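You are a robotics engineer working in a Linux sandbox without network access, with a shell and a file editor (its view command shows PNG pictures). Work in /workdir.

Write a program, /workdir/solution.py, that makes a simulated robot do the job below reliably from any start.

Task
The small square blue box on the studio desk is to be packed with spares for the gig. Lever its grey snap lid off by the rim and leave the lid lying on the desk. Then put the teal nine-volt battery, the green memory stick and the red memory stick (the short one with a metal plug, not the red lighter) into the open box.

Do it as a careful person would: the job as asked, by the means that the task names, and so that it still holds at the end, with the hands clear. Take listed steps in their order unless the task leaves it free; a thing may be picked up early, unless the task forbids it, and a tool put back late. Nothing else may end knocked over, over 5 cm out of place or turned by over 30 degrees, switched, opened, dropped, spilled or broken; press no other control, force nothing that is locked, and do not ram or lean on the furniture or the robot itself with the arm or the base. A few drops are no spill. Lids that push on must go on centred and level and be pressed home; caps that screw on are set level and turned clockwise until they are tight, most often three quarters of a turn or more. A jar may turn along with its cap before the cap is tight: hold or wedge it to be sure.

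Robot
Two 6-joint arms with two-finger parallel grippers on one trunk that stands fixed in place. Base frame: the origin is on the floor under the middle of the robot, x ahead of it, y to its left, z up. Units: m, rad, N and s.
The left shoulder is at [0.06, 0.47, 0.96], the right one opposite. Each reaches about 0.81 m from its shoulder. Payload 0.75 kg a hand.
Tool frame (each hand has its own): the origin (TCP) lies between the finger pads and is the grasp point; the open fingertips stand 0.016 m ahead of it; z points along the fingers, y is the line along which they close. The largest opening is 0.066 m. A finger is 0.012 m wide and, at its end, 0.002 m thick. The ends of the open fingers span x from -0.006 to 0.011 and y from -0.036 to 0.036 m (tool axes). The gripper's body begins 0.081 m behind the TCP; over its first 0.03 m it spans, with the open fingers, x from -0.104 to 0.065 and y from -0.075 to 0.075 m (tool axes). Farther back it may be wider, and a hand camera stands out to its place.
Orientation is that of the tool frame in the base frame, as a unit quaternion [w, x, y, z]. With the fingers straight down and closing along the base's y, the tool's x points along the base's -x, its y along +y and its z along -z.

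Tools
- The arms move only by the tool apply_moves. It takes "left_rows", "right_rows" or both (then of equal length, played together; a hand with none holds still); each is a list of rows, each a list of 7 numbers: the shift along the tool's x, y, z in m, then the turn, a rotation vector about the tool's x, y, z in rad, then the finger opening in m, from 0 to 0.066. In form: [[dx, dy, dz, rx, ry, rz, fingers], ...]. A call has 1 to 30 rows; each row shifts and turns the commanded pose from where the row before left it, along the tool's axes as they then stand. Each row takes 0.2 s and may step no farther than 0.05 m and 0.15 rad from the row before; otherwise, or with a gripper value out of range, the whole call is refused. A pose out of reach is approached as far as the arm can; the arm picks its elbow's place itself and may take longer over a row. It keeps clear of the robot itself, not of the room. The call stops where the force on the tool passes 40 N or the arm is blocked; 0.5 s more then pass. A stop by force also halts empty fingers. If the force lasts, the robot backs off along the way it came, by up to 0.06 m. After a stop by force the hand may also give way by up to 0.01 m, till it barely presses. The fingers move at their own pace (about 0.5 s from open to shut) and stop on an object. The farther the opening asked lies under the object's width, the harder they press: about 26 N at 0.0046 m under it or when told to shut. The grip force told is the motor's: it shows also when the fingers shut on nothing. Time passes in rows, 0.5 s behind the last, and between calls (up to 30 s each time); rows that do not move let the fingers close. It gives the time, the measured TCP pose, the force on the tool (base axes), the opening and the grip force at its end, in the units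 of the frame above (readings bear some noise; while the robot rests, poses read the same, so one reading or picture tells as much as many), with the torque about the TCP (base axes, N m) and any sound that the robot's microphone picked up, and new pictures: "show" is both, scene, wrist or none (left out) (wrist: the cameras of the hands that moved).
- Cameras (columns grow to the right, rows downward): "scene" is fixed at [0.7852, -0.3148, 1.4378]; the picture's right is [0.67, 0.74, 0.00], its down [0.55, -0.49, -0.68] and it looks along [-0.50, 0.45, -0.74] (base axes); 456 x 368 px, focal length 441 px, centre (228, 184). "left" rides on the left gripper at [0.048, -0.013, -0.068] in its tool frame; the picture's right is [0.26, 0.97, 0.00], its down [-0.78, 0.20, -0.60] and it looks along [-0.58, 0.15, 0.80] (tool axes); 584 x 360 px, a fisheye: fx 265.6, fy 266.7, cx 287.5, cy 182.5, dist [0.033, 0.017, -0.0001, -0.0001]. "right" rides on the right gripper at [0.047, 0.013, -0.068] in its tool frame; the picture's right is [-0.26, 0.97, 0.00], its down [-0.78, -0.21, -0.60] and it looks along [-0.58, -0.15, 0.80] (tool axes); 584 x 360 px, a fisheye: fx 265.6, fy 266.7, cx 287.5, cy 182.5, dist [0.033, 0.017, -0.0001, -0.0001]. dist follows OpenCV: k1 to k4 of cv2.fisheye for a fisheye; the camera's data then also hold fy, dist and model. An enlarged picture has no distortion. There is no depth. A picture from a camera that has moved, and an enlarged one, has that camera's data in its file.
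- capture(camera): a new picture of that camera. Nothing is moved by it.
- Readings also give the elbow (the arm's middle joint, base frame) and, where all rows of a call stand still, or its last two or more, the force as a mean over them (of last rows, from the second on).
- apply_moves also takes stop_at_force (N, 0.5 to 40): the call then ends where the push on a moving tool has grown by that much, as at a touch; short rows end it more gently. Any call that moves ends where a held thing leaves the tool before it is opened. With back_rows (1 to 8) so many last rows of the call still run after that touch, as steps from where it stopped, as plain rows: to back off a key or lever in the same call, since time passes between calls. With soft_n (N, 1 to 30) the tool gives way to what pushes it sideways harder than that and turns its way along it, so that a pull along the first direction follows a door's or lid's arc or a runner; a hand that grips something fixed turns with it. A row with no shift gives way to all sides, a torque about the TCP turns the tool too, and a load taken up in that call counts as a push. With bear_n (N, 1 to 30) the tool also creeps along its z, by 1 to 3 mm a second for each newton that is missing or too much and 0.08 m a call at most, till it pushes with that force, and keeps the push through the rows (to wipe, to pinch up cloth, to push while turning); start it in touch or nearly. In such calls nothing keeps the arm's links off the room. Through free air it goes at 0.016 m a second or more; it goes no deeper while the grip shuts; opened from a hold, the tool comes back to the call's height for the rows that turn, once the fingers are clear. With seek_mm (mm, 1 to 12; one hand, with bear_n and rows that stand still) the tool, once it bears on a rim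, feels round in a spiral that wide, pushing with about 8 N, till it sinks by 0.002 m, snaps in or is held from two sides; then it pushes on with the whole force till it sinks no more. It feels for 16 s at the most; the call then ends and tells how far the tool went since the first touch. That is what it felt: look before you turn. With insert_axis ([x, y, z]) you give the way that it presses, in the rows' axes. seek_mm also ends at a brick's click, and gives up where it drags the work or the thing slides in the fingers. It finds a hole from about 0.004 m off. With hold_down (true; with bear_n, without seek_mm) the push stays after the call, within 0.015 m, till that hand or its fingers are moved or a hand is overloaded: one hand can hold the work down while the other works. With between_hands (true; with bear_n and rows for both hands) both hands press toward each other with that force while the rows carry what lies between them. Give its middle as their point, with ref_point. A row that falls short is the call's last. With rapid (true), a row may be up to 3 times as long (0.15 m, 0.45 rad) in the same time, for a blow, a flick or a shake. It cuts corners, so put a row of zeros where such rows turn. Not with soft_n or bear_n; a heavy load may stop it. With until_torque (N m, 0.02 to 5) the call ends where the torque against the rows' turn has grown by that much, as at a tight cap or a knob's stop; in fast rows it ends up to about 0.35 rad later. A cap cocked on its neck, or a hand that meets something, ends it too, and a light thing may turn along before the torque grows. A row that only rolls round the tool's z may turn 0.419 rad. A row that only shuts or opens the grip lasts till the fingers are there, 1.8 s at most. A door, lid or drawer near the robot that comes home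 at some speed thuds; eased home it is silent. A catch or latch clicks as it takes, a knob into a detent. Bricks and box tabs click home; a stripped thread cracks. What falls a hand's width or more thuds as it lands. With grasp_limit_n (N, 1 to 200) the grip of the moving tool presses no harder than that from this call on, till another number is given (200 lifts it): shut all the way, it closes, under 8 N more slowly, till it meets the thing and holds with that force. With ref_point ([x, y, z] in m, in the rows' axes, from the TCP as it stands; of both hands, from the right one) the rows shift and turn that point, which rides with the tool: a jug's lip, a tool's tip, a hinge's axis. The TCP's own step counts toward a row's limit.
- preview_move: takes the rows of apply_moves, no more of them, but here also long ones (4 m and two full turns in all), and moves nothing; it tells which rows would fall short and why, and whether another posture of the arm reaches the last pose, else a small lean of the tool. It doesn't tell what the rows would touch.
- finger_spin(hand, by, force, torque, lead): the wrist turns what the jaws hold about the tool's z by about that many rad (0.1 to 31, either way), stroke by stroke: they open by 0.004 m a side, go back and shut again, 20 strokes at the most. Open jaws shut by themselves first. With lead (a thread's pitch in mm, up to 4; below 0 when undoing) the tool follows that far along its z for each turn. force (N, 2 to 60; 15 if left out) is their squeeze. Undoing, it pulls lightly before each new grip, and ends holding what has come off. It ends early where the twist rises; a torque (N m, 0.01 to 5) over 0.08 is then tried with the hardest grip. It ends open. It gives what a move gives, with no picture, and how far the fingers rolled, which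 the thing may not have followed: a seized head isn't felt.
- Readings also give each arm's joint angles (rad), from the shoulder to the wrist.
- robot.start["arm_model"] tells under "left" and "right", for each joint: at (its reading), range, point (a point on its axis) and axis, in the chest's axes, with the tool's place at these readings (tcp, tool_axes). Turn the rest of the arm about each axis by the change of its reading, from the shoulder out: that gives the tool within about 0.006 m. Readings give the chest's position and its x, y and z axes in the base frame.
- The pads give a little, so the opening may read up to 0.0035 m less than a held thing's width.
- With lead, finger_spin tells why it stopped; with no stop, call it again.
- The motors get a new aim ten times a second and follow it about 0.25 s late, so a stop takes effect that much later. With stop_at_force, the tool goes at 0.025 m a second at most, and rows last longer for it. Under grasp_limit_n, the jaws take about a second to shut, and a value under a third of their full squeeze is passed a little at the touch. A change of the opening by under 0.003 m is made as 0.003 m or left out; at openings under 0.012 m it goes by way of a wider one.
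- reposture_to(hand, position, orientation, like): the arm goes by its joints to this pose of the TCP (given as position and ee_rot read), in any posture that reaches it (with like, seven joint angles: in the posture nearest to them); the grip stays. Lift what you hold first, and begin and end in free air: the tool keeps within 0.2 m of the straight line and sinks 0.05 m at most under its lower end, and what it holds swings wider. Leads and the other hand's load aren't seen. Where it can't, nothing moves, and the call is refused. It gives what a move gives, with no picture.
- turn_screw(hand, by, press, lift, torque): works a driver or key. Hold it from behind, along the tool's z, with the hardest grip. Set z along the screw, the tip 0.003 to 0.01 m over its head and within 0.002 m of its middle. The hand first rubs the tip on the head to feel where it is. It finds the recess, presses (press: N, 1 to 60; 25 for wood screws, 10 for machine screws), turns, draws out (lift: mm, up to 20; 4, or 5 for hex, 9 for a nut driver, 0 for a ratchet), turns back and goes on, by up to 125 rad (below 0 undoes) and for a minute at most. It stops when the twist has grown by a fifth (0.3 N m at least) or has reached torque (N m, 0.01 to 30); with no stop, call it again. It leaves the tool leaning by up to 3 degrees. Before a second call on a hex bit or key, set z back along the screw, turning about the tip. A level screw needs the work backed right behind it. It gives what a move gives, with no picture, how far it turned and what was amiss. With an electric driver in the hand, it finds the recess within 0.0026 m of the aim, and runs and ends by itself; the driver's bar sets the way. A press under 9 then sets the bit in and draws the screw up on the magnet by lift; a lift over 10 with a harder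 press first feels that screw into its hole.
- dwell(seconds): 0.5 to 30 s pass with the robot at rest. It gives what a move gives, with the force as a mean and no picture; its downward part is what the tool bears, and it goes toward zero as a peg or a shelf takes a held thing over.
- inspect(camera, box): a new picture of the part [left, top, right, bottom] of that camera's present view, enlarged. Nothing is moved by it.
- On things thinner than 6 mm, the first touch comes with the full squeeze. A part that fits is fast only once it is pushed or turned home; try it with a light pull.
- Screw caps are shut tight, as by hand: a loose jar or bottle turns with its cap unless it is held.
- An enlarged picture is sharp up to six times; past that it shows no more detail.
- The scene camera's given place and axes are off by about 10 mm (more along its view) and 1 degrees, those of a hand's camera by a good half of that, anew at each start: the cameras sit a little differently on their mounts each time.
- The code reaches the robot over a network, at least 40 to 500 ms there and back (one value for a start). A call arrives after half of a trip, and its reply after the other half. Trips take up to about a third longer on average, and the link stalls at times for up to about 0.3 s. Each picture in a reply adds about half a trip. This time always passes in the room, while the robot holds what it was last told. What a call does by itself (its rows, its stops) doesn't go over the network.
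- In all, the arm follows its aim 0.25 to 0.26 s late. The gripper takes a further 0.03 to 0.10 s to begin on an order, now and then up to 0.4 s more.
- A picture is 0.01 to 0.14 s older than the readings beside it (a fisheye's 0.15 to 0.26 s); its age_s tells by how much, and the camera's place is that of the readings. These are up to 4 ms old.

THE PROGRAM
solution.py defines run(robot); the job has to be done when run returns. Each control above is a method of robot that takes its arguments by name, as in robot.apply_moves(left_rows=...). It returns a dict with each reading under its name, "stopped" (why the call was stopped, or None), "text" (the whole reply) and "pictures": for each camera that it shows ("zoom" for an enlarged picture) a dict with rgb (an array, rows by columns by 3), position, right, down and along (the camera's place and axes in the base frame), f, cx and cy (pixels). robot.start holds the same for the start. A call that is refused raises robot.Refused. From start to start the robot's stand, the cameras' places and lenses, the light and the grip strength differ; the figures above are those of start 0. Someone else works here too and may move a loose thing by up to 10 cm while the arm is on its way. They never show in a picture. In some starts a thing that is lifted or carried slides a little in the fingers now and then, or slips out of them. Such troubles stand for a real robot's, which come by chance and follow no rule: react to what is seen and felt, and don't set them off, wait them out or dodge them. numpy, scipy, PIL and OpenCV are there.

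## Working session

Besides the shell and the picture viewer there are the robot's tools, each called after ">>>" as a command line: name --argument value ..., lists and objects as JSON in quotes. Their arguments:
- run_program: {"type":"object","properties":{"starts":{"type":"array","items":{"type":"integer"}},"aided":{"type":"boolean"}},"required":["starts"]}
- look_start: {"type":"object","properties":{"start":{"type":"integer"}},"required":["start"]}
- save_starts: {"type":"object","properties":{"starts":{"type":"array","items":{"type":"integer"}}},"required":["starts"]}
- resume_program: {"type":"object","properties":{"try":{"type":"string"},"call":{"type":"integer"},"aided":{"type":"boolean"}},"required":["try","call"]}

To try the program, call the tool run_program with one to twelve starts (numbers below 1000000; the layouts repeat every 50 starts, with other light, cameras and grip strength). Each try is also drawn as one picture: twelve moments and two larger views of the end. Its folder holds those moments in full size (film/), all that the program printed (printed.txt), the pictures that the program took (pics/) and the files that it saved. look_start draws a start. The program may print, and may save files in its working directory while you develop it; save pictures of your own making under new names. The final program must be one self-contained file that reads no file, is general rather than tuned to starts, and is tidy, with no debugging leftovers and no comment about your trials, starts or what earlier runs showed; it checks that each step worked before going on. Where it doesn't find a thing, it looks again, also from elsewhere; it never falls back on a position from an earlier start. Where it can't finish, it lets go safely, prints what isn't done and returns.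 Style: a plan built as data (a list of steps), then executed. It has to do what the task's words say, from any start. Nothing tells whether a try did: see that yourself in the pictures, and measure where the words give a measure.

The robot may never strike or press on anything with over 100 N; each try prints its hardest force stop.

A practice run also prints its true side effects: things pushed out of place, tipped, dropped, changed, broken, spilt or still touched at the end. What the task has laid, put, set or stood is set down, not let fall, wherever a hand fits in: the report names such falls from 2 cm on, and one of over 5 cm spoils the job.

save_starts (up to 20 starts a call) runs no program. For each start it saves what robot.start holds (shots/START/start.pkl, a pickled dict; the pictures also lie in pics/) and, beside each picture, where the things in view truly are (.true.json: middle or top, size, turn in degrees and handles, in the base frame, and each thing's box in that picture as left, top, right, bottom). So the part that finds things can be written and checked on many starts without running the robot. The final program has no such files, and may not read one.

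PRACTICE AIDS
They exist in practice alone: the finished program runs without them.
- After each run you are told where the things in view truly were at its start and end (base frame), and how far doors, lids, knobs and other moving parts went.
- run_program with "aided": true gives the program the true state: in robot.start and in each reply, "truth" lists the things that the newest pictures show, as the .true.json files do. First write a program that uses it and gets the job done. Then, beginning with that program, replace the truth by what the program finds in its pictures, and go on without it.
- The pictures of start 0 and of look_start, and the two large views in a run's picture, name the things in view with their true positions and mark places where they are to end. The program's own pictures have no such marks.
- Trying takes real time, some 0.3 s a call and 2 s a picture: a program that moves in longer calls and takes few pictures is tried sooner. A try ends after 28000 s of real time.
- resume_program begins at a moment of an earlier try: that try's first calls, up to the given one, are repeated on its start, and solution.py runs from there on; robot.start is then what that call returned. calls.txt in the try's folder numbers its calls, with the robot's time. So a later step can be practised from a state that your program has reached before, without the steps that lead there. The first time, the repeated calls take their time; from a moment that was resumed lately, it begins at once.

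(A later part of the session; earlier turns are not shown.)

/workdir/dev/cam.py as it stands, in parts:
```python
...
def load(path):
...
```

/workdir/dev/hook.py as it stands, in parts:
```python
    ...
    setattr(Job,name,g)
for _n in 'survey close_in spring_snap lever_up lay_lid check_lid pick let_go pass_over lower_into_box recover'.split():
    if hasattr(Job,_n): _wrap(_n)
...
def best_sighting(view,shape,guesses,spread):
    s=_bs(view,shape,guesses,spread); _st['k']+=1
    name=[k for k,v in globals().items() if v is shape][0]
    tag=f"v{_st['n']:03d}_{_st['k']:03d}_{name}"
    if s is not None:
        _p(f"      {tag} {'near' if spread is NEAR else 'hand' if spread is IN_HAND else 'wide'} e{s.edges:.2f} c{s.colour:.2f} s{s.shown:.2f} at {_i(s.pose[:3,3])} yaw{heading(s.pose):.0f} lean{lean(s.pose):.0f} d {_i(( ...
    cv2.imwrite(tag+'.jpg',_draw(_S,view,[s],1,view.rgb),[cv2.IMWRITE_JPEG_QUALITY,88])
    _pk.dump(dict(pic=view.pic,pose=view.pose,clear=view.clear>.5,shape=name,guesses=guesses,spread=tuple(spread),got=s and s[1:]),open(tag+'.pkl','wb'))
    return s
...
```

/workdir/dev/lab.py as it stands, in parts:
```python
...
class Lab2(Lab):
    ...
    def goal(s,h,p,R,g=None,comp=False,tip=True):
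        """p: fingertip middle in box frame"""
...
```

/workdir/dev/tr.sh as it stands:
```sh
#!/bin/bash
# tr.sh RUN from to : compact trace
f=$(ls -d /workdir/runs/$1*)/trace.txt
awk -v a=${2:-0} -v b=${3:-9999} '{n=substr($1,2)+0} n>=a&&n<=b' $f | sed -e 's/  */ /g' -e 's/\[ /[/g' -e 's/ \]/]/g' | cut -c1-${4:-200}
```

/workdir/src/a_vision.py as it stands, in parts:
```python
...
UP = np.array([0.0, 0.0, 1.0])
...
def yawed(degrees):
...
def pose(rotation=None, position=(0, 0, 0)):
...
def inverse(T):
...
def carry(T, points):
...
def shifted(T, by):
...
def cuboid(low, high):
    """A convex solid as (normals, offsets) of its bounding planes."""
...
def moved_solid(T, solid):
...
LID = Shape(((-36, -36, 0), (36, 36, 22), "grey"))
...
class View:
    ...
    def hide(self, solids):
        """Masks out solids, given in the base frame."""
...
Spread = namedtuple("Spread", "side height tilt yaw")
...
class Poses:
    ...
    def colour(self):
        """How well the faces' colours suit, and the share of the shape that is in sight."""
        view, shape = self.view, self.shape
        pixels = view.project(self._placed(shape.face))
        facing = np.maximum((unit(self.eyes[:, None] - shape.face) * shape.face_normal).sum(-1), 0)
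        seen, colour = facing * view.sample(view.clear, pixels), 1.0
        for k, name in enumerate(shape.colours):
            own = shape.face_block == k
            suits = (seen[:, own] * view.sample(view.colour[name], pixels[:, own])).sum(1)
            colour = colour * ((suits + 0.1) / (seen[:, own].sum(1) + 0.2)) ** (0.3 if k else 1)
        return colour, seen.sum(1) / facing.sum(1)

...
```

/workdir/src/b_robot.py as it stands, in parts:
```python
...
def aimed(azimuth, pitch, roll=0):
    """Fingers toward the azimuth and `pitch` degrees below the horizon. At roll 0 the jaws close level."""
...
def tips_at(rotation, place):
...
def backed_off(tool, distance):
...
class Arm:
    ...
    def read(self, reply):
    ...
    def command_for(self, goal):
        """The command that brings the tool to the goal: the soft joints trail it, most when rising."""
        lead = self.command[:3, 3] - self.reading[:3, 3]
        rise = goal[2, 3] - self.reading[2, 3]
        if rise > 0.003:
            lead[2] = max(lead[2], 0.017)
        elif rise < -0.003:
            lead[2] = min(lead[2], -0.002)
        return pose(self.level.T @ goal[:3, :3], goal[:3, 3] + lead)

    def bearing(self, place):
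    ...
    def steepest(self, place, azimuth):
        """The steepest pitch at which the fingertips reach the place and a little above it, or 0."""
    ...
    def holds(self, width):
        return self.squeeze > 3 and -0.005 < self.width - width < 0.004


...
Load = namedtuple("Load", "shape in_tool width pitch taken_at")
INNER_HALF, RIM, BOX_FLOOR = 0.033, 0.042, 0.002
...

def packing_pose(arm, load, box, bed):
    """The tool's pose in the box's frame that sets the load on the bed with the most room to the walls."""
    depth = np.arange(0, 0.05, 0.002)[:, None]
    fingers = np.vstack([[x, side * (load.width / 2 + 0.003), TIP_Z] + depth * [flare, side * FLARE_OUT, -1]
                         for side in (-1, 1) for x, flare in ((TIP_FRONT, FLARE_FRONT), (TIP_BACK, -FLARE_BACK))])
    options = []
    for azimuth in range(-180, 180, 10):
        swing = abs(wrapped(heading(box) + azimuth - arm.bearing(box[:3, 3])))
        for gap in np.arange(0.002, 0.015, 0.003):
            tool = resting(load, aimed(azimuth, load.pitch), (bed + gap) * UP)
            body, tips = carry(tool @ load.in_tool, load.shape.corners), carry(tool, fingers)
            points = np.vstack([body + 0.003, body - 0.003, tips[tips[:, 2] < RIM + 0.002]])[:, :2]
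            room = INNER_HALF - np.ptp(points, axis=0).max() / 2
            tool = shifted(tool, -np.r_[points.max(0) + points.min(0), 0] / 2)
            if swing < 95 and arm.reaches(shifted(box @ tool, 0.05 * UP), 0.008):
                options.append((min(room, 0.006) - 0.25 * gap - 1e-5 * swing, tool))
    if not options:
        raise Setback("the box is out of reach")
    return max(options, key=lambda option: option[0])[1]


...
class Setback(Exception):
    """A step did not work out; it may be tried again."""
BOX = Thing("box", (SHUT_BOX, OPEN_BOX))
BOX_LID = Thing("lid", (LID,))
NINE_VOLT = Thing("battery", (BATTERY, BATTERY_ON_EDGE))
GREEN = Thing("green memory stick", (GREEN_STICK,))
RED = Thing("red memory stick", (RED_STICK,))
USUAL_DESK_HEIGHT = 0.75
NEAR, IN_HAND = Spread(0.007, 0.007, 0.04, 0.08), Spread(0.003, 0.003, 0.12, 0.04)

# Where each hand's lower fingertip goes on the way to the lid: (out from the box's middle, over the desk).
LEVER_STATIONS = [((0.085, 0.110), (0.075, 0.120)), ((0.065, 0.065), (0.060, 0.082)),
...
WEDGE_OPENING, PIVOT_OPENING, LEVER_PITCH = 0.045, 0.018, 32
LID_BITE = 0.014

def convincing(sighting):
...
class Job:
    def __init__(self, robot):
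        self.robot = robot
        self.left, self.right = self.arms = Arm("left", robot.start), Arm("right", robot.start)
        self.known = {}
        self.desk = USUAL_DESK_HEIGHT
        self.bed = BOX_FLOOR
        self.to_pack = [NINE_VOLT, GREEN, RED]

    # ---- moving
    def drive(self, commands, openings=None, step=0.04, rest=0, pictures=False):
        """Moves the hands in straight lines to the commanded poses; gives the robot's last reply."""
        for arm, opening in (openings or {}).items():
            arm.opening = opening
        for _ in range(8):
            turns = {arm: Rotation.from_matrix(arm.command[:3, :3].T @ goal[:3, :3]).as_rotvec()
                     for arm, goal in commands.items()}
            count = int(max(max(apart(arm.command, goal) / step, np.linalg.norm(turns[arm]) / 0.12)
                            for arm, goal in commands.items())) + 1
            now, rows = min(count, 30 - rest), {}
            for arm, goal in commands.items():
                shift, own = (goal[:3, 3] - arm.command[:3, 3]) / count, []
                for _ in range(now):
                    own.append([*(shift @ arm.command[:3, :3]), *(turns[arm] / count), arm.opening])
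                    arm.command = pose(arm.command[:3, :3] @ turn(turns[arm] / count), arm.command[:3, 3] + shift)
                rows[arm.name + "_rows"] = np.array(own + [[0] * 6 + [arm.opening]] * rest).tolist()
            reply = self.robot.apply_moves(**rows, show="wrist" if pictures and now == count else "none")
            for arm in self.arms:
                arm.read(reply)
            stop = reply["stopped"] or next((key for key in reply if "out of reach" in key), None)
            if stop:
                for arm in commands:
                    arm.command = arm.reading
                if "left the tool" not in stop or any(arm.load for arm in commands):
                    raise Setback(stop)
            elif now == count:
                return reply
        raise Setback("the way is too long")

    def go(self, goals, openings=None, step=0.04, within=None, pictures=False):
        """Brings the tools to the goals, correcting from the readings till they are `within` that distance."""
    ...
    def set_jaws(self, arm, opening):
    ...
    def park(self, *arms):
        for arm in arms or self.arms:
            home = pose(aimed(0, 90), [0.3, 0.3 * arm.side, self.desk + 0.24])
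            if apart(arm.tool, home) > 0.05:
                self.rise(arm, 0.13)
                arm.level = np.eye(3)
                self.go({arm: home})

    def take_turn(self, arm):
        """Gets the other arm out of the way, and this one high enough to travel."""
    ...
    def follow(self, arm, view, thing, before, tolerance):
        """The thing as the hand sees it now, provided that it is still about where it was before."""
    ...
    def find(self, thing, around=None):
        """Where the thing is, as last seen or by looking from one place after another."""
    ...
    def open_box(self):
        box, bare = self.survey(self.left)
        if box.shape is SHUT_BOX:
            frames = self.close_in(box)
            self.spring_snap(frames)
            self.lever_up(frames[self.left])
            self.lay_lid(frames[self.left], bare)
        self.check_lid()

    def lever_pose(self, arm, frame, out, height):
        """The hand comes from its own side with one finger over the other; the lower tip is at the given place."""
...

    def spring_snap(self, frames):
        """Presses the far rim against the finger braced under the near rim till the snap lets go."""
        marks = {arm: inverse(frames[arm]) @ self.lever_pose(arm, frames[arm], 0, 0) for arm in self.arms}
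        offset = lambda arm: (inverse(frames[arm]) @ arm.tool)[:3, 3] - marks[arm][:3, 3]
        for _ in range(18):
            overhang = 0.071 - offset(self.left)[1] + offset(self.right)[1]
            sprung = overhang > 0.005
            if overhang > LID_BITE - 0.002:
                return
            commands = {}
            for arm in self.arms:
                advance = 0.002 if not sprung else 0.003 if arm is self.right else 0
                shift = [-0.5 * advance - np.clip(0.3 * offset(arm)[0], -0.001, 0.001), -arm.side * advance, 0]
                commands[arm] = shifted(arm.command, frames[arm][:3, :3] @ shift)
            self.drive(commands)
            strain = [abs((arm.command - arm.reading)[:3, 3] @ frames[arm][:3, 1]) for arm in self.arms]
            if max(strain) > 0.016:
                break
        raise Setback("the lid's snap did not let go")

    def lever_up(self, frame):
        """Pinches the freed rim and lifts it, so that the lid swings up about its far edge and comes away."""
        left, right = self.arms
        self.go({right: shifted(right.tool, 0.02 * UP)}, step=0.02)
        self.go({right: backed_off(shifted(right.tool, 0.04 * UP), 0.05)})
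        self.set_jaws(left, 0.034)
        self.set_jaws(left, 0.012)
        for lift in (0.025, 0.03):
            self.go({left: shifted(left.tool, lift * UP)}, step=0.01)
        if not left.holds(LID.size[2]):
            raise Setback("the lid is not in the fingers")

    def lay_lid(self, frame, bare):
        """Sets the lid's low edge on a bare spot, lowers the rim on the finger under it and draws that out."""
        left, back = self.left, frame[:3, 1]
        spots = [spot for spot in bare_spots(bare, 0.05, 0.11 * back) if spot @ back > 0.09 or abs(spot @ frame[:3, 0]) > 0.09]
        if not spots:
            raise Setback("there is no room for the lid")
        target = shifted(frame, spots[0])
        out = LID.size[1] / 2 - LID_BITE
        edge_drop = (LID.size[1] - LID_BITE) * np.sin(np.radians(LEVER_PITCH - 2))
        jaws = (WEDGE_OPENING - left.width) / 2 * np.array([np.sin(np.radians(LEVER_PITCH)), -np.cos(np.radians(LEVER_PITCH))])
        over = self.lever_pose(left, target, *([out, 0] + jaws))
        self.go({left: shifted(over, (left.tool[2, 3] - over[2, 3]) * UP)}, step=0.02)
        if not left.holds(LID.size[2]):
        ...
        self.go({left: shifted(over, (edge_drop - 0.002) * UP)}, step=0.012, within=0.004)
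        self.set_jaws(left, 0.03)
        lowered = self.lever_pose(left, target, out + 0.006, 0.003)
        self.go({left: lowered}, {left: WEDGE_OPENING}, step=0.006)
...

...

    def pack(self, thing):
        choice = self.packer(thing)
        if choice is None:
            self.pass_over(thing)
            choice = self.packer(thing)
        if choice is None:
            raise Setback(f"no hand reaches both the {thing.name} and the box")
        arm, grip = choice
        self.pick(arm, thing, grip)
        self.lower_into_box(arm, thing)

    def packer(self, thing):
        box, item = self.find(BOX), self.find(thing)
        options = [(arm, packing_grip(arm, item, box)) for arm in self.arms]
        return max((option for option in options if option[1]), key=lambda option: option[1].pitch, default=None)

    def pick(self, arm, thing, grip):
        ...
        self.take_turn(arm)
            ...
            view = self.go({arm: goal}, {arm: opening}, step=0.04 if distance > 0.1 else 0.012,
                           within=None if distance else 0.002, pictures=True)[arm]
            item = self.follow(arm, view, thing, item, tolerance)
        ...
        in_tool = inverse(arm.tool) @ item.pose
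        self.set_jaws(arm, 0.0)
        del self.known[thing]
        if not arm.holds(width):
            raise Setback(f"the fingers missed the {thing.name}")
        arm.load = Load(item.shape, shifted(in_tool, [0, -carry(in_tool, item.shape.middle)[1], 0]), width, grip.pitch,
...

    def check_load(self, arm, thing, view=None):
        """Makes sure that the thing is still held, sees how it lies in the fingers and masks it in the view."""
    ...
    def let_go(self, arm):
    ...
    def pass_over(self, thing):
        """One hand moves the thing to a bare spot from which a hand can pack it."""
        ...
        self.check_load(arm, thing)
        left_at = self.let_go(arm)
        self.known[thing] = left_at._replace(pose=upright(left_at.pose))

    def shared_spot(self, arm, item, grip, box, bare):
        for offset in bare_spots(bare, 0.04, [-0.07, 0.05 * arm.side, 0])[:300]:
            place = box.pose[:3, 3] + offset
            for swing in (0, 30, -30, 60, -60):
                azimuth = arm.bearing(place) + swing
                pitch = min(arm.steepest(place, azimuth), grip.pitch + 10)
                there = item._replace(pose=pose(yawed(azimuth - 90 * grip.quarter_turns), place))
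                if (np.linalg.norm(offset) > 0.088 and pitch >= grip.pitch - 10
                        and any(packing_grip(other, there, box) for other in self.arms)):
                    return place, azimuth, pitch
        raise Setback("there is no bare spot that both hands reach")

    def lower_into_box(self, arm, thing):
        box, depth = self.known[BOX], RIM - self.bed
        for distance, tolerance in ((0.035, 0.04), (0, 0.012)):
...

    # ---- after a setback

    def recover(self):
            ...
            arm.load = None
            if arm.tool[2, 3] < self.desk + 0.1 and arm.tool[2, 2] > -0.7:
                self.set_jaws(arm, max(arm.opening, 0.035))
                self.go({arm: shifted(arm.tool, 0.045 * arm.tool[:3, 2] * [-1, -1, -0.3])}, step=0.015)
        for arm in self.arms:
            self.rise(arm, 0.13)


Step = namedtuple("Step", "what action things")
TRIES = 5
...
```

```bash
cd /workdir; python3 - <<'EOF'
import re
p='src/b_robot.py'; s=open(p).read()
def rep(a,b):
    global s
    assert s.count(a)==1,(s.count(a),a)
    s=s.replace(a,b)
rep('''        """The command that brings the tool to the goal: the soft joints trail it, most when rising."""
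        lead = self.command[:3, 3] - self.reading[:3, 3]
        rise = goal[2, 3] - self.reading[2, 3]
        if rise > 0.003:
            lead[2] = max(lead[2], 0.017)
        elif rise < -0.003:
            lead[2] = min(lead[2], -0.002)
''','''        """The command that brings the tool to the goal: the soft joints trail it, most when rising far out."""
        lead = self.command[:3, 3] - self.reading[:3, 3]
        rise, softness = goal[2, 3] - self.reading[2, 3], ((goal[:2, 3] - self.shoulder[:2]) ** 2).sum()
        if rise > 0.003:
            lead[2] = max(lead[2], 0.052 * softness)
        elif rise < -0.003:
            lead[2] = min(lead[2], -0.013 * softness)
''')
rep('''                for arm in commands:
                    arm.command = arm.reading
''','''                for arm in self.arms if reply["stopped"] else commands:
                    arm.command = arm.reading
''')
a=s.index('    def spring_snap(self'); b=s.index('    def lay_lid(self')
s=s[:a]+'''    def spring_snap(self, frames):
        """Pushes the far rim in and up, against the finger braced under the near rim, till the snap lets go."""
        left, right = self.arms
        marks = {arm: inverse(frames[arm]) @ self.lever_pose(arm, frames[arm], 0, 0) for arm in self.arms}
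        tip = lambda arm: (inverse(frames[arm]) @ arm.tool)[:3, 3] - marks[arm][:3, 3]
        ceiling = max(tip(right)[2], 0.05) + 0.002
        for _ in range(28):
            overhang = 0.071 - tip(left)[1] + tip(right)[1]
            if overhang > LID_BITE - 0.002:
                return
            sprung, commands = overhang > 0.005, {}
            for arm in self.arms:
                advance = 0.0013 if not sprung else 0.003 if arm is right else 0
                lift = 0.0045 if arm is right and not sprung and tip(arm)[2] < ceiling else 0
                shift = [-0.5 * advance - np.clip(0.3 * tip(arm)[0], -0.001, 0.001), -arm.side * advance, lift]
                commands[arm] = shifted(arm.command, frames[arm][:3, :3] @ shift)
            self.drive(commands, {arm: arm.width for arm in self.arms}, rest=1)
            if max(abs((arm.command - arm.reading)[:3, 3] @ frames[arm][:3, 1]) for arm in self.arms) > 0.016:
                break
        raise Setback("the lid's snap did not let go")

    def lever_up(self, frame):
        """Pinches the freed rim and lifts it, so that the lid swings up about its far edge and comes away."""
        left, right = self.arms
        self.go({right: shifted(right.tool, 0.02 * UP)}, step=0.02)
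        self.go({right: backed_off(shifted(right.tool, 0.04 * UP), 0.05)})
        self.set_jaws(left, 0.034)
        self.set_jaws(left, 0.012)
        self.rise(left, 0.108, step=0.008)
        if not left.holds(LID.size[2]):
            raise Setback("the lid is not in the fingers")

'''+s[b:]
rep('''            self.lever_up(frames[self.left])
''','''            self.lever_up()
''')
rep("def lever_up(self, frame):","def lever_up(self):")
rep('''    def pack(self, thing):
        choice = self.packer(thing)
        if choice is None:
            self.pass_over(thing)
            choice = self.packer(thing)
        if choice is None:
            raise Setback(f"no hand reaches both the {thing.name} and the box")
        arm, grip = choice
        self.pick(arm, thing, grip)
        self.lower_into_box(arm, thing)
''','''    def pack(self, thing):
        inside = thing in self.handled and thing not in self.known and self.look_into_box(self.left, thing)
        if not inside:
            if self.packer(thing) is None:
                self.pass_over(thing)
            arm, grip = self.packer(thing) or (None, None)
            if arm is None:
                raise Setback(f"no hand reaches both the {thing.name} and the box")
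            self.pick(arm, thing, grip)
            self.lower_into_box(arm, thing)
            inside = self.look_into_box(arm, thing)
        if not inside:
            raise Setback(f"the {thing.name} is not seen in the box")
        self.bed += inside.shape.size[2]
        self.to_pack.remove(thing)
''')
rep('''        self.set_jaws(arm, 0.0)
        del self.known[thing]
''','''        self.set_jaws(arm, 0.0)
        self.handled.add(thing)
        del self.known[thing]
''')
rep('''        self.to_pack = [NINE_VOLT, GREEN, RED]
''','''        self.to_pack, self.handled = [NINE_VOLT, GREEN, RED], set()
''')
a=s.index('        left_at = self.let_go(arm)\n        view = self.go({arm: backed_off(shifted(goal, 0.04'); b=s.index('    # ---- after a setback')
s=s[:a]+'''        self.let_go(arm)

    def look_into_box(self, arm, thing):
        """The thing as a hand sees it inside the box, below the rim; or None."""
        place = self.find(BOX).pose[:3, 3]
        azimuth = arm.bearing(place)
        tool = tips_at(aimed(azimuth, max(arm.steepest(place + 0.04 * UP, azimuth), 50)), place + 0.085 * UP)
        self.take_turn(arm)
        view = self.go({arm: shifted(tool, yawed(azimuth) @ [-0.015, 0, 0])}, {arm: 0.062}, pictures=True)[arm]
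        box = self.follow(arm, view, BOX, self.known[BOX], 0.04).pose
        view.hide(near_walls(box, view.pose[:3, 3]))
        guesses = [box @ pose(yawed(yaw), self.bed * UP) for yaw in range(0, 360, 45)]
        seen = max((best_sighting(view, shape, guesses, IN_BOX) for shape in thing.shapes), key=worth)
        middle = carry(inverse(box) @ seen.pose, seen.shape.middle)
        return seen if convincing(seen) and abs(middle[:2]).max() < INNER_HALF and -0.01 < middle[2] < RIM + 0.005 else None

'''+s[b:]
rep('''NEAR, IN_HAND = Spread(0.007, 0.007, 0.04, 0.08), Spread(0.003, 0.003, 0.12, 0.04)
''','''NEAR, IN_HAND = Spread(0.007, 0.007, 0.04, 0.08), Spread(0.003, 0.003, 0.12, 0.04)
IN_BOX = Spread(0.008, 0.006, 0.15, 0.3)
''')
rep('''def packing_pose(arm''','''def near_walls(box, eye):
    """Those walls of the open box that stand between the eye and its inside."""
    sides = [box @ pose(yawed(yaw)) for yaw in range(0, 360, 90)]
    wall = cuboid([INNER_HALF - 0.001, -0.06, -0.01], [0.06, 0.06, RIM])
    return [moved_solid(side, wall) for side in sides if carry(inverse(side), eye)[0] > INNER_HALF]


def packing_pose(arm''')
rep('''        for arm in self.arms:
            if arm.load and arm.holds(arm.load.width):
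''','''        levering = [arm for arm in self.arms if arm.tool[2, 3] < self.desk + 0.1 and arm.tool[2, 2] > -0.7 and not arm.load]
        if levering:
            self.drive({arm: arm.reading for arm in levering}, {arm: max(arm.opening, 0.035) for arm in levering}, rest=2)
            self.go({arm: shifted(arm.tool, 0.045 * arm.tool[:3, 2] * [-1, -1, -0.3]) for arm in levering}, step=0.015)
        for arm in self.arms:
            if arm.load and arm.holds(arm.load.width):
''')
rep('''            if arm.tool[2, 3] < self.desk + 0.1 and arm.tool[2, 2] > -0.7:
                self.set_jaws(arm, max(arm.opening, 0.035))
                self.go({arm: shifted(arm.tool, 0.045 * arm.tool[:3, 2] * [-1, -1, -0.3])}, step=0.015)
        for arm in self.arms:
            self.rise(arm, 0.13)
''','''            self.rise(arm, 0.13)
''')
rep("within=None if distance else 0.002","within=None if distance else 0.003")
open(p,'w').write(s)
p='src/a_vision.py'; s=open(p).read()
rep("return colour, seen.sum(1) / facing.sum(1)","return colour, seen.sum(1) / (facing.sum(1) + 1e-9)")
open(p,'w').write(s)
p='dev/hook.py'; s=open(p).read()
rep("lower_into_box recover'","lower_into_box look_into_box recover'")
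rep("'hand' if spread is IN_HAND else","'hand' if spread is IN_HAND else 'inbox' if spread is IN_BOX else")
open(p,'w').write(s)
EOF
./build.sh
```

```text
1170 solution.py
```

>>> run_program --starts '[5]' --aided true

```text
start 5: the program ran to its end; ended at 131 s after 64 calls; force stops 0; side effects: none; picture: runs/036_start5/film.png
truly, at the start (base frame, m): ear plug box middle [0.44, 0.08, 0.771], turned -90.0 degrees; nine volt battery middle [0.48, -0.14, 0.792], turned -90.0 degrees; memory stick middle [0.426, -0.08, 0.787], turned -90.0 degrees; memory stick middle [0.516, -0.07, 0.787], turned -90.0 degrees; laptop lid middle [0.476, -0.191, 0.78], turned to -0.0 degrees (shut 0.0, open 103.0); ear plug box lid middle [0.44, 0.08, 0.803], turned -90.0 degrees; laptop middle [0.483, -0.191, 0.761], turned -86.0 degrees; white adapter lead middle [0.515, 0.027, 0.759]; usb plug middle [0.516, 0.02, 0.754], turned 80.0 degrees; jack plug middle [0.572, 0.006, 0.754], turned 13.0 degrees; usb plug middle [0.624, -0.019, 0.754], turned 38.0 degrees; video adapter middle [0.57, 0.115, 0.755], turned 76.0 degrees; loose usb cable middle [0.61, 0.131, 0.755]
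truly, at the end (base frame, m): ear plug box middle [0.433, 0.087, 0.771], turned -86.0 degrees; nine volt battery middle [0.48, -0.14, 0.792], turned -90.0 degrees; memory stick middle [0.426, -0.08, 0.787], turned -90.0 degrees; memory stick middle [0.516, -0.07, 0.787], turned -90.0 degrees; laptop lid middle [0.476, -0.191, 0.78], turned to -0.0 degrees (shut 0.0, open 103.0); laptop middle [0.483, -0.191, 0.761], turned -86.0 degrees; first f key middle [0.464, -0.524, 0.856], turned to -0.0 degrees (shut 0.0, open 4.0); ear plug box lid middle [0.415, 0.074, 0.803], turned 94.0 degrees; first g key middle [0.46, -0.548, 0.855], turned to -0.0 degrees (shut 0.0, open 4.0); first f sharp key middle [0.484, -0.536, 0.865], turned to -0.0 degrees (shut 0.0, open 6.0); hats fader middle [0.414, -0.567, 0.815], slid to -0.0 (shut 0.0, open 0.08); first a key middle [0.46, -0.57, 0.855], turned to -0.0 degrees (shut 0.0, open 4.0); first g sharp key middle [0.484, -0.559, 0.865], turned to -0.0 degrees (shut 0.0, open 6.0); first a sharp key middle [0.484, -0.581, 0.865], turned to -0.0 degrees (shut 0.0, open 6.0); first b key middle [0.465, -0.594, 0.856], turned to -0.0 degrees (shut 0.0, open 4.0); bass fader middle [0.414, -0.602, 0.815], slid to -0.0 (shut 0.0, open 0.08)
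truly, parts that move: laptop lid turns from 0 (shut) to 103 (open) degrees: -0 at the start, -0 to -0 on the way, -0 at the end; kick fader slides from 0 (shut) to 80 (open) mm: -0 at the start, -0 to -0 on the way, -0 at the end; first f key turns from 0 (shut) to 4 (open) degrees: -0 at the start, -0 to -0 on the way, -0 at the end; snare fader slides from 0 (shut) to 80 (open) mm: -0 at the start, -0 to -0 on the way, -0 at the end; first g key turns from 0 (shut) to 4 (open) degrees: -0 at the start, -0 to -0 on the way, -0 at the end; first f sharp key turns from 0 (shut) to 6 (open) degrees: -0 at the start, -0 to -0 on the way, -0 at the end; hats fader slides from 0 (shut) to 80 (open) mm: -0 at the start, -0 to -0 on the way, -0 at the end; first g sharp key turns from 0 (shut) to 6 (open) degrees: -0 at the start, -0 to -0 on the way, -0 at the end
lever the lid off and lay it on the desk: the lid is not in the fingers
lever the lid off and lay it on the desk: the box is not where it was
lever the lid off and lay it on the desk: the box is not where it was
lever the lid off and lay it on the desk: the box is not where it was
lever the lid off and lay it on the desk: the box is not where it was
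Not done: lever the lid off and lay it on the desk; put the battery into the box; put the green memory stick into the box; put the red memory stick into the box
```

```bash
cd /workdir; dev/tr.sh 036 9 58 170 | sed -e 's/| battery.*| lid/| lid/' | grep -v wide
```

```text
[9] l 444,167,889 lag -0,-2,5 w45.0 f0 r 446,-5,886 lag -0,-2,4 w18.0 f0
[9] v009_012_SHUT_BOX near e0.98 c0.97 s1.00 at 428,76,747 yaw-1 lean3 d -14,-4,-2
[9] v009_013_SHUT_BOX near e0.80 c0.93 s0.92 at 448,85,756 yaw-4 lean3 d 7,5,7
[10] l 436,145,837 lag -2,1,3 w45.0 f0 r 451,13,852 lag 1,-2,4 w18.0 f0
[10] v010_014_SHUT_BOX near e0.94 c0.86 s0.94 at 433,76,746 yaw-2 lean1 d -1,1,-1
[10] v010_015_SHUT_BOX near e0.85 c0.91 s0.86 at 451,77,752 yaw-4 lean1 d -1,-3,-1
[11] l 438,125,816 lag -2,1,3 w45.0 f0 r 450,26,829 lag -0,-2,5 w18.0 f0
[11] v011_016_SHUT_BOX near e0.96 c0.80 s0.88 at 434,76,747 yaw-1 lean0 d 0,1,0
[11] v011_017_SHUT_BOX near e0.84 c0.85 s0.75 at 451,77,753 yaw-3 lean1 d -1,-0,0
[12] l 437,117,810 lag -2,1,3 w45.0 f0 r 455,33,822 lag 3,0,9 w18.3 f1
[12] v012_018_SHUT_BOX near e0.93 c0.75 s0.82 at 434,77,747 yaw-1 lean0 d 0,0,0
[12] v012_019_SHUT_BOX near e0.83 c0.87 s0.73 at 452,78,754 yaw-3 lean0 d -0,1,1
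[12] == spring_snap 
[13] l 437,115,810 lag -2,0,3 w45.0 f0 r 455,33,822 lag 4,-1,5 w18.3 f1
[14] TRUE box [440, 81, 771] y-90 t0 | lid [440, 81, 803] y-90 t0
[14] l 436,114,810 lag -2,1,3 w45.0 f0 r 454,34,822 lag 5,-2,0 w18.3 f2
[15] l 436,114,810 lag -1,2,3 w45.0 f0 r 454,33,822 lag 6,-4,-4 w18.6 f2
[16] TRUE box [439, 81, 771] y-90 t0 | lid [439, 81, 803] y-90 t0
[16] l 437,113,810 lag 0,3,3 w45.3 f1 r 453,33,822 lag 7,-5,-8 w18.3 f1
[17] TRUE box [438, 80, 771] y-90 t0 | lid [438, 80, 803] y-90 t0
[17] l 438,113,810 lag 1,4,2 w45.3 f1 r 450,34,822 lag 5,-5,-13 w18.6 f1
[18] TRUE box [437, 80, 771] y-91 t0 | lid [437, 80, 803] y-91 t0
[18] l 438,112,809 lag 2,4,2 w45.3 f1 r 449,34,822 lag 4,-7,-17 w18.3 f1
[19] TRUE box [436, 79, 771] y-91 t0 | lid [436, 79, 803] y-91 t0
[19] l 438,112,809 lag 3,5,2 w45.3 f1 r 448,34,822 lag 3,-9,-21 w18.6 f1
[20] TRUE box [436, 78, 771] y-91 t0 | lid [436, 78, 804] y-91 t0
[20] l 438,111,809 lag 3,5,2 w45.6 f1 r 448,33,823 lag 2,-10,-25 w18.6 f2
[21] TRUE box [436, 77, 773] y-91 t4 | lid [436, 79, 806] y-91 t4
[21] l 438,110,809 lag 5,6,1 w45.6 f1 r 448,34,827 lag 3,-11,-26 w18.6 f1
[22] TRUE box [437, 77, 774] y-90 t6 | lid [437, 80, 807] y-90 t6
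[22] l 439,110,808 lag 6,8,1 w45.6 f2 r 450,35,830 lag 3,-11,-23 w18.6 f2
[23] HEARD pop None
[23] TRUE box [436, 68, 771] y-88 t0 | lid [437, 89, 805] y-90 t3
[23] l 432,101,809 lag 0,-0,2 w45.0 f0 r 444,43,834 lag -2,-4,-19 w18.0 f0
[23] == lever_up
[24] TRUE lid [437, 89, 805] y-91 t3
[24] r 444,43,850 lag -2,-5,-26 w18.0 f0
[25] r 445,11,931 lag -0,0,-19 w18.0 f0
[26] TRUE box [436, 64, 771] y-88 t0 | lid [437, 83, 807] y-91 t6
[26] l 432,101,809 lag 1,-0,2 w34.1 f0
[27] TRUE box [436, 63, 771] y-88 t0 | lid [437, 80, 808] y-90 t10
[27] l 433,100,812 lag 1,-2,4 w29.5 f29
[28] TRUE box [434, 80, 771] y-87 t0 | lid [434, 86, 850] y-90 t40
[28] l 430,101,863 lag -1,-1,-13 w16.4 f27
[28] == recover
[29] TRUE lid [430, 89, 867] y-92 t41
[29] l 427,103,879 lag -5,1,-19 w16.4 f27
[29] == survey left
[30] TRUE lid [431, 88, 868] y-92 t41
[30] r 301,-298,1010 lag 1,2,-1 w18.0 f0
[31] TRUE box [433, 87, 771] y-86 t0 | lid [415, 74, 803] y94 t180
[31] l 375,109,979 lag -0,2,2 w60.5 f0
[31] v031_020_SHUT_BOX near e0.78 c0.03 s1.00 at 439,74,742 yaw6 lean6 d -13,-4,-12
[31] == recover
[31] == survey left
[33] l 349,58,959 lag 0,3,3 w50.2 f0
[34] l 302,295,995 lag 2,-2,-3 w50.2 f0
[35] r 378,-134,960 lag -2,-3,3 w49.9 f0
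[36] r 304,-294,988 lag 2,3,-2 w49.9 f0
[37] l 345,104,949 lag -1,3,1 w60.5 f0
[37] v037_030_SHUT_BOX near e0.80 c0.01 s0.96 at 425,76,744 yaw6 lean3 d -2,7,-0
[37] == recover
[37] == survey left
[39] l 351,57,951 lag 1,2,1 w50.2 f0
[40] l 300,296,986 lag 1,-2,-3 w50.2 f0
[41] r 378,-134,952 lag -2,-2,4 w49.9 f0
[42] r 303,-294,987 lag 1,4,-3 w49.9 f0
[43] l 377,133,950 lag -2,2,1 w50.2 f0
[44] l 304,296,985 lag 1,-2,-4 w50.2 f0
[45] r 298,-136,953 lag -1,-3,4 w49.9 f0
[46] r 303,-294,987 lag 1,3,-2 w49.9 f0
[47] l 298,134,950 lag -2,4,2 w50.2 f0
[48] l 372,88,918 lag -3,0,2 w60.5 f0
[48] v048_046_SHUT_BOX near e0.52 c0.02 s1.00 at 435,68,726 yaw7 lean4 d -17,7,13
[48] == recover
[48] == survey left
[50] l 352,60,918 lag 0,2,1 w50.2 f0
[51] l 302,295,954 lag 2,-3,-3 w50.2 f0
[52] r 379,-135,920 lag -1,-4,4 w49.9 f0
[53] r 302,-294,955 lag 1,2,-2 w49.9 f0
[54] l 378,133,919 lag -1,1,3 w50.2 f0
[55] l 303,296,954 lag 3,-3,-4 w50.2 f0
[56] r 299,-135,920 lag -1,-3,4 w49.9 f0
[57] r 302,-294,955 lag 1,3,-2 w49.9 f0
[58] l 296,135,919 lag -2,4,2 w50.2 f0
```

View /workdir/runs/036_start5/film.png

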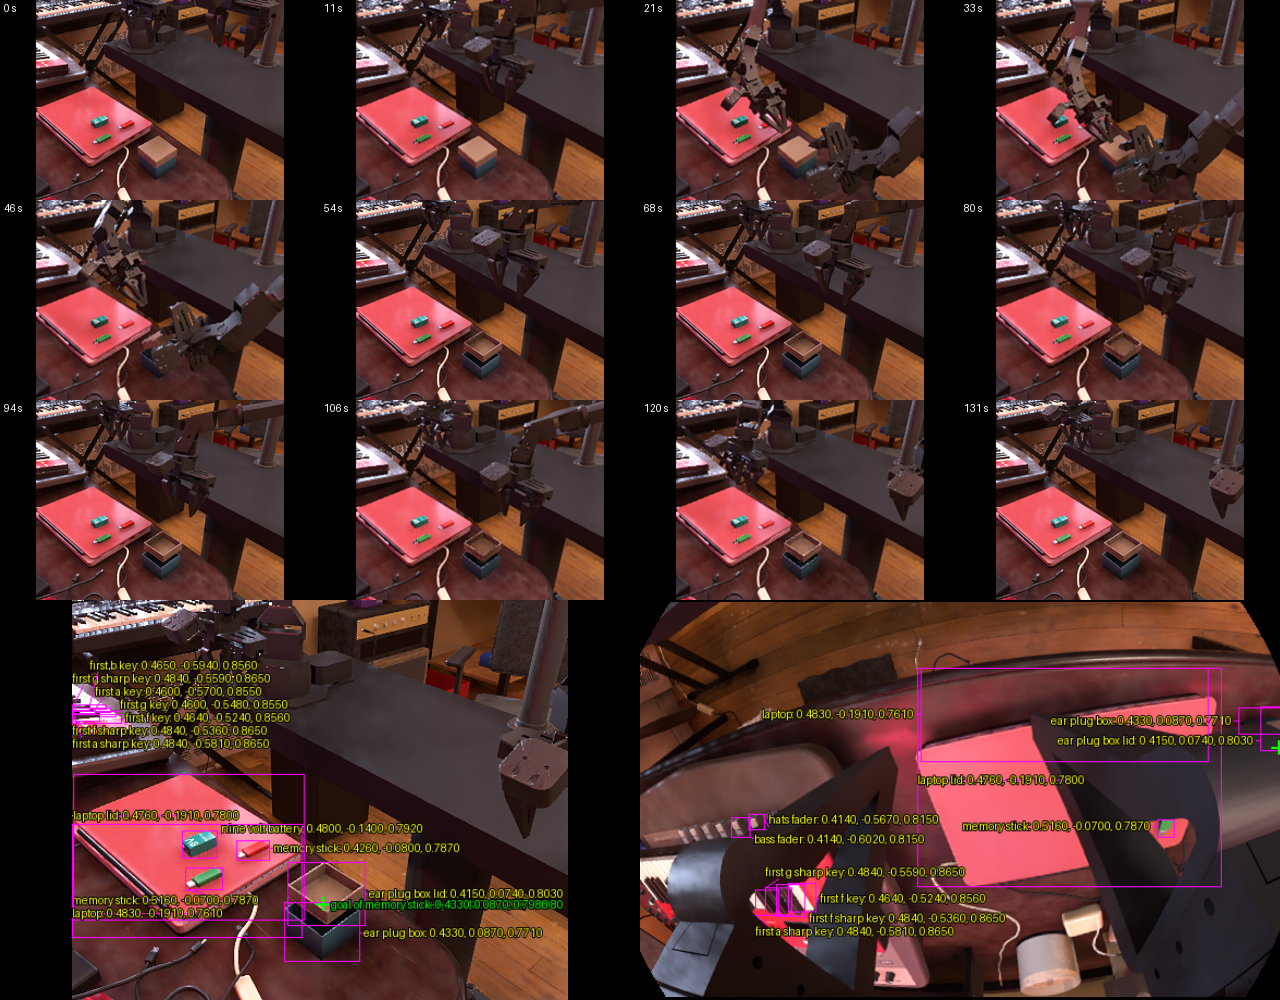

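```bash
cd /workdir; python3 - <<'EOF'
p='src/b_robot.py'; s=open(p).read()
def rep(a,b):
    global s
    assert s.count(a)==1,(s.count(a),a)
    s=s.replace(a,b)
rep('''        self.set_jaws(left, 0.012)
        self.rise(left, 0.108, step=0.008)
        if not left.holds(LID.size[2]):
            raise Setback("the lid is not in the fingers")
''','''        self.set_jaws(left, 0.0)
        left.load = Load(LID, None, PINCHED_RIM, LEVER_PITCH, left.tool)
        self.rise(left, 0.108, step=0.008)
        self.check_load(left, BOX_LID)
''')
rep('''        if not left.holds(LID.size[2]):
            raise Setback("the lid slipped out of the fingers")
''','''        self.check_load(left, BOX_LID)
''')
rep('''        self.set_jaws(left, 0.03)
''','''        left.load = None
        self.set_jaws(left, 0.03)
''')
rep("LID_BITE = 0.014","LID_BITE, PINCHED_RIM = 0.014, 0.018")
rep("return self.squeeze > 3 and -0.005 < self.width - width < 0.004","return self.squeeze > 3 and abs(self.width - width) < 0.006")
a=s.index('        levering = [arm for'); b=s.index('Step = namedtuple')
s=s[:a]+'''        for arm in self.arms:
            if arm.load and arm.holds(arm.load.width):
                self.rise(arm, 0.085)
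                self.go({arm: shifted(arm.load.taken_at, 0.04 * UP)}, step=0.025)
                self.go({arm: arm.load.taken_at}, step=0.008, within=0.004)
                self.set_jaws(arm, arm.load.width + 0.007)
            arm.load = None
        sideways = [arm for arm in self.arms if arm.tool[2, 3] < self.desk + 0.1 and abs(arm.tool[2, 1]) > 0.5]
        if sideways:
            self.drive({arm: arm.reading for arm in sideways}, {arm: max(arm.opening, 0.04) for arm in sideways}, rest=2)
            self.go({arm: shifted(arm.tool, 0.045 * arm.tool[:3, 2] * [-1, -1, -0.3]) for arm in sideways}, step=0.015)
        for arm in self.arms:
            self.rise(arm, 0.13)


'''+s[b:]
open(p,'w').write(s)
EOF
./build.sh; dev/tr.sh 036 31 48 170 | grep wide | head -20
```

```text
1171 solution.py
[31] v031_021_SHUT_BOX wide e0.42 c0.40 s0.90 at 399,76,769 yaw8 lean1 d 3,8,16
[31] v031_022_OPEN_BOX wide e0.65 c0.00 s1.00 at 421,72,779 yaw6 lean2 d 32,-17,26
[32] v032_023_SHUT_BOX wide e0.73 c0.87 s1.00 at 409,57,728 yaw5 lean3 d -22,-25,-26
[32] v032_024_OPEN_BOX wide e0.70 c0.56 s1.00 at 427,75,731 yaw4 lean2 d -11,-21,-22
[33] v033_025_SHUT_BOX wide e0.49 c0.48 s0.91 at 361,65,739 yaw2 lean3 d 35,-10,-15
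[35] v035_027_SHUT_BOX wide e0.74 c0.43 s0.97 at 423,79,753 yaw1 lean3 d 20,4,-0
[37] v037_031_SHUT_BOX wide e0.48 c0.33 s0.40 at 294,176,739 yaw-12 lean2 d -53,59,-5
[38] v038_033_SHUT_BOX wide e0.75 c0.85 s1.00 at 409,57,728 yaw5 lean3 d -22,-18,-17
[38] v038_034_OPEN_BOX wide e0.69 c0.56 s1.00 at 425,73,728 yaw4 lean3 d -13,-16,-17
[39] v039_035_SHUT_BOX wide e0.50 c0.49 s0.93 at 364,66,723 yaw-85 lean3 d 38,-9,-22
[41] v041_037_SHUT_BOX wide e0.78 c0.40 s0.16 at 312,-171,772 yaw0 lean0 d -105,-253,28
[43] v043_039_SHUT_BOX wide e0.43 c0.27 s0.84 at 429,82,753 yaw13 lean6 d 75,-70,8
[43] v043_040_OPEN_BOX wide e0.25 c0.05 s0.97 at 415,73,760 yaw-52 lean2 d 26,-30,15
[45] v045_041_SHUT_BOX wide e0.44 c0.43 s0.71 at 301,-93,741 yaw-0 lean0 d 10,-0,-4
[45] v045_042_OPEN_BOX wide e0.45 c0.11 s0.69 at 462,111,695 yaw1 lean4 d 24,64,-50
[47] v047_043_SHUT_BOX wide e0.71 c0.43 s0.58 at 465,85,715 yaw5 lean7 d 153,-25,-29
[47] v047_044_OPEN_BOX wide e0.58 c0.10 s0.62 at 453,83,744 yaw1 lean6 d 1,-6,-1
[48] v048_047_SHUT_BOX wide e0.50 c0.46 s0.52 at 361,57,703 yaw7 lean0 d 14,-53,-10
[48] v048_048_OPEN_BOX wide e0.51 c0.00 s1.00 at 436,67,723 yaw96 lean4 d 54,-15,10
```

>>> run_program --starts '[5]' --aided true

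```text
start 5: the program ran to its end; ended at 197 s after 133 calls; force stops 5, the hardest at 49 N; side effects: none; picture: runs/037_start5/film.png
truly, at the start (base frame, m): ear plug box middle [0.44, 0.08, 0.771], turned -90.0 degrees; nine volt battery middle [0.48, -0.14, 0.792], turned -90.0 degrees; memory stick middle [0.426, -0.08, 0.787], turned -90.0 degrees; memory stick middle [0.516, -0.07, 0.787], turned -90.0 degrees; laptop lid middle [0.476, -0.191, 0.78], turned to -0.0 degrees (shut 0.0, open 103.0); ear plug box lid middle [0.44, 0.08, 0.803], turned -90.0 degrees; laptop middle [0.483, -0.191, 0.761], turned -86.0 degrees; white adapter lead middle [0.515, 0.027, 0.759]; usb plug middle [0.516, 0.02, 0.754], turned 80.0 degrees; jack plug middle [0.572, 0.006, 0.754], turned 13.0 degrees; usb plug middle [0.624, -0.019, 0.754], turned 38.0 degrees; video adapter middle [0.57, 0.115, 0.755], turned 76.0 degrees; loose usb cable middle [0.61, 0.131, 0.755]
truly, at the end (base frame, m): ear plug box middle [0.426, 0.071, 0.771], turned -87.0 degrees; nine volt battery middle [0.433, 0.079, 0.767], turned -162.0 degrees; memory stick middle [0.416, -0.089, 0.787], turned -93.0 degrees; memory stick middle [0.416, 0.073, 0.776], turned -68.0 degrees; ear plug box lid middle [0.44, 0.217, 0.761], turned -88.0 degrees; kick fader middle [0.414, -0.498, 0.815], slid to -0.0 (shut 0.0, open 0.08); laptop lid middle [0.476, -0.191, 0.78], turned to -0.0 degrees (shut 0.0, open 103.0); first f key middle [0.464, -0.524, 0.856], turned to -0.0 degrees (shut 0.0, open 4.0); laptop middle [0.483, -0.191, 0.761], turned -86.0 degrees; snare fader middle [0.414, -0.533, 0.815], slid to -0.0 (shut 0.0, open 0.08); first f sharp key middle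 [0.484, -0.536, 0.865], turned to -0.0 degrees (shut 0.0, open 6.0); first g key middle [0.46, -0.548, 0.855], turned to -0.0 degrees (shut 0.0, open 4.0); first g sharp key middle [0.484, -0.559, 0.865], turned to -0.0 degrees (shut 0.0, open 6.0); hats fader middle [0.414, -0.567, 0.815], slid to -0.0 (shut 0.0, open 0.08); first a key middle [0.46, -0.57, 0.855], turned to -0.0 degrees (shut 0.0, open 4.0); first a sharp key middle [0.484, -0.581, 0.865], turned to -0.0 degrees (shut 0.0, open 6.0)
truly, parts that move: laptop lid turns from 0 (shut) to 103 (open) degrees: -0 at the start, -0 to -0 on the way, -0 at the end; kick fader slides from 0 (shut) to 80 (open) mm: -0 at the start, -0 to -0 on the way, -0 at the end; first f key turns from 0 (shut) to 4 (open) degrees: -0 at the start, -0 to -0 on the way, -0 at the end; snare fader slides from 0 (shut) to 80 (open) mm: -0 at the start, -0 to -0 on the way, -0 at the end; first g key turns from 0 (shut) to 4 (open) degrees: -0 at the start, -0 to -0 on the way, -0 at the end; first f sharp key turns from 0 (shut) to 6 (open) degrees: -0 at the start, -0 to -0 on the way, -0 at the end; hats fader slides from 0 (shut) to 80 (open) mm: -0 at the start, -0 to -0 on the way, -0 at the end; first g sharp key turns from 0 (shut) to 6 (open) degrees: -0 at the start, -0 to -0 on the way, -0 at the end
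put the red memory stick into the box: stopped in row 1 (right hand): the force on the tool passed its limit at 42 N (the readings are from after the stop); the commanded pose is now the measured one
put the red memory stick into the box: stopped in row 1 (right hand): the force on the tool passed its limit at 45 N (the readings are from after the stop); the commanded pose is now the measured one
put the red memory stick into the box: stopped in row 2 (right hand): the force on the tool passed its limit at 46 N (the readings are from after the stop); the commanded pose is now the measured one
put the red memory stick into the box: stopped in row 1 (right hand): the force on the tool passed its limit at 49 N (the readings are from after the stop); the commanded pose is now the measured one
put the red memory stick into the box: stopped in row 2 (right hand): the force on the tool passed its limit at 40 N (the readings are from after the stop); the commanded pose is now the measured one
Not done: put the red memory stick into the box
```

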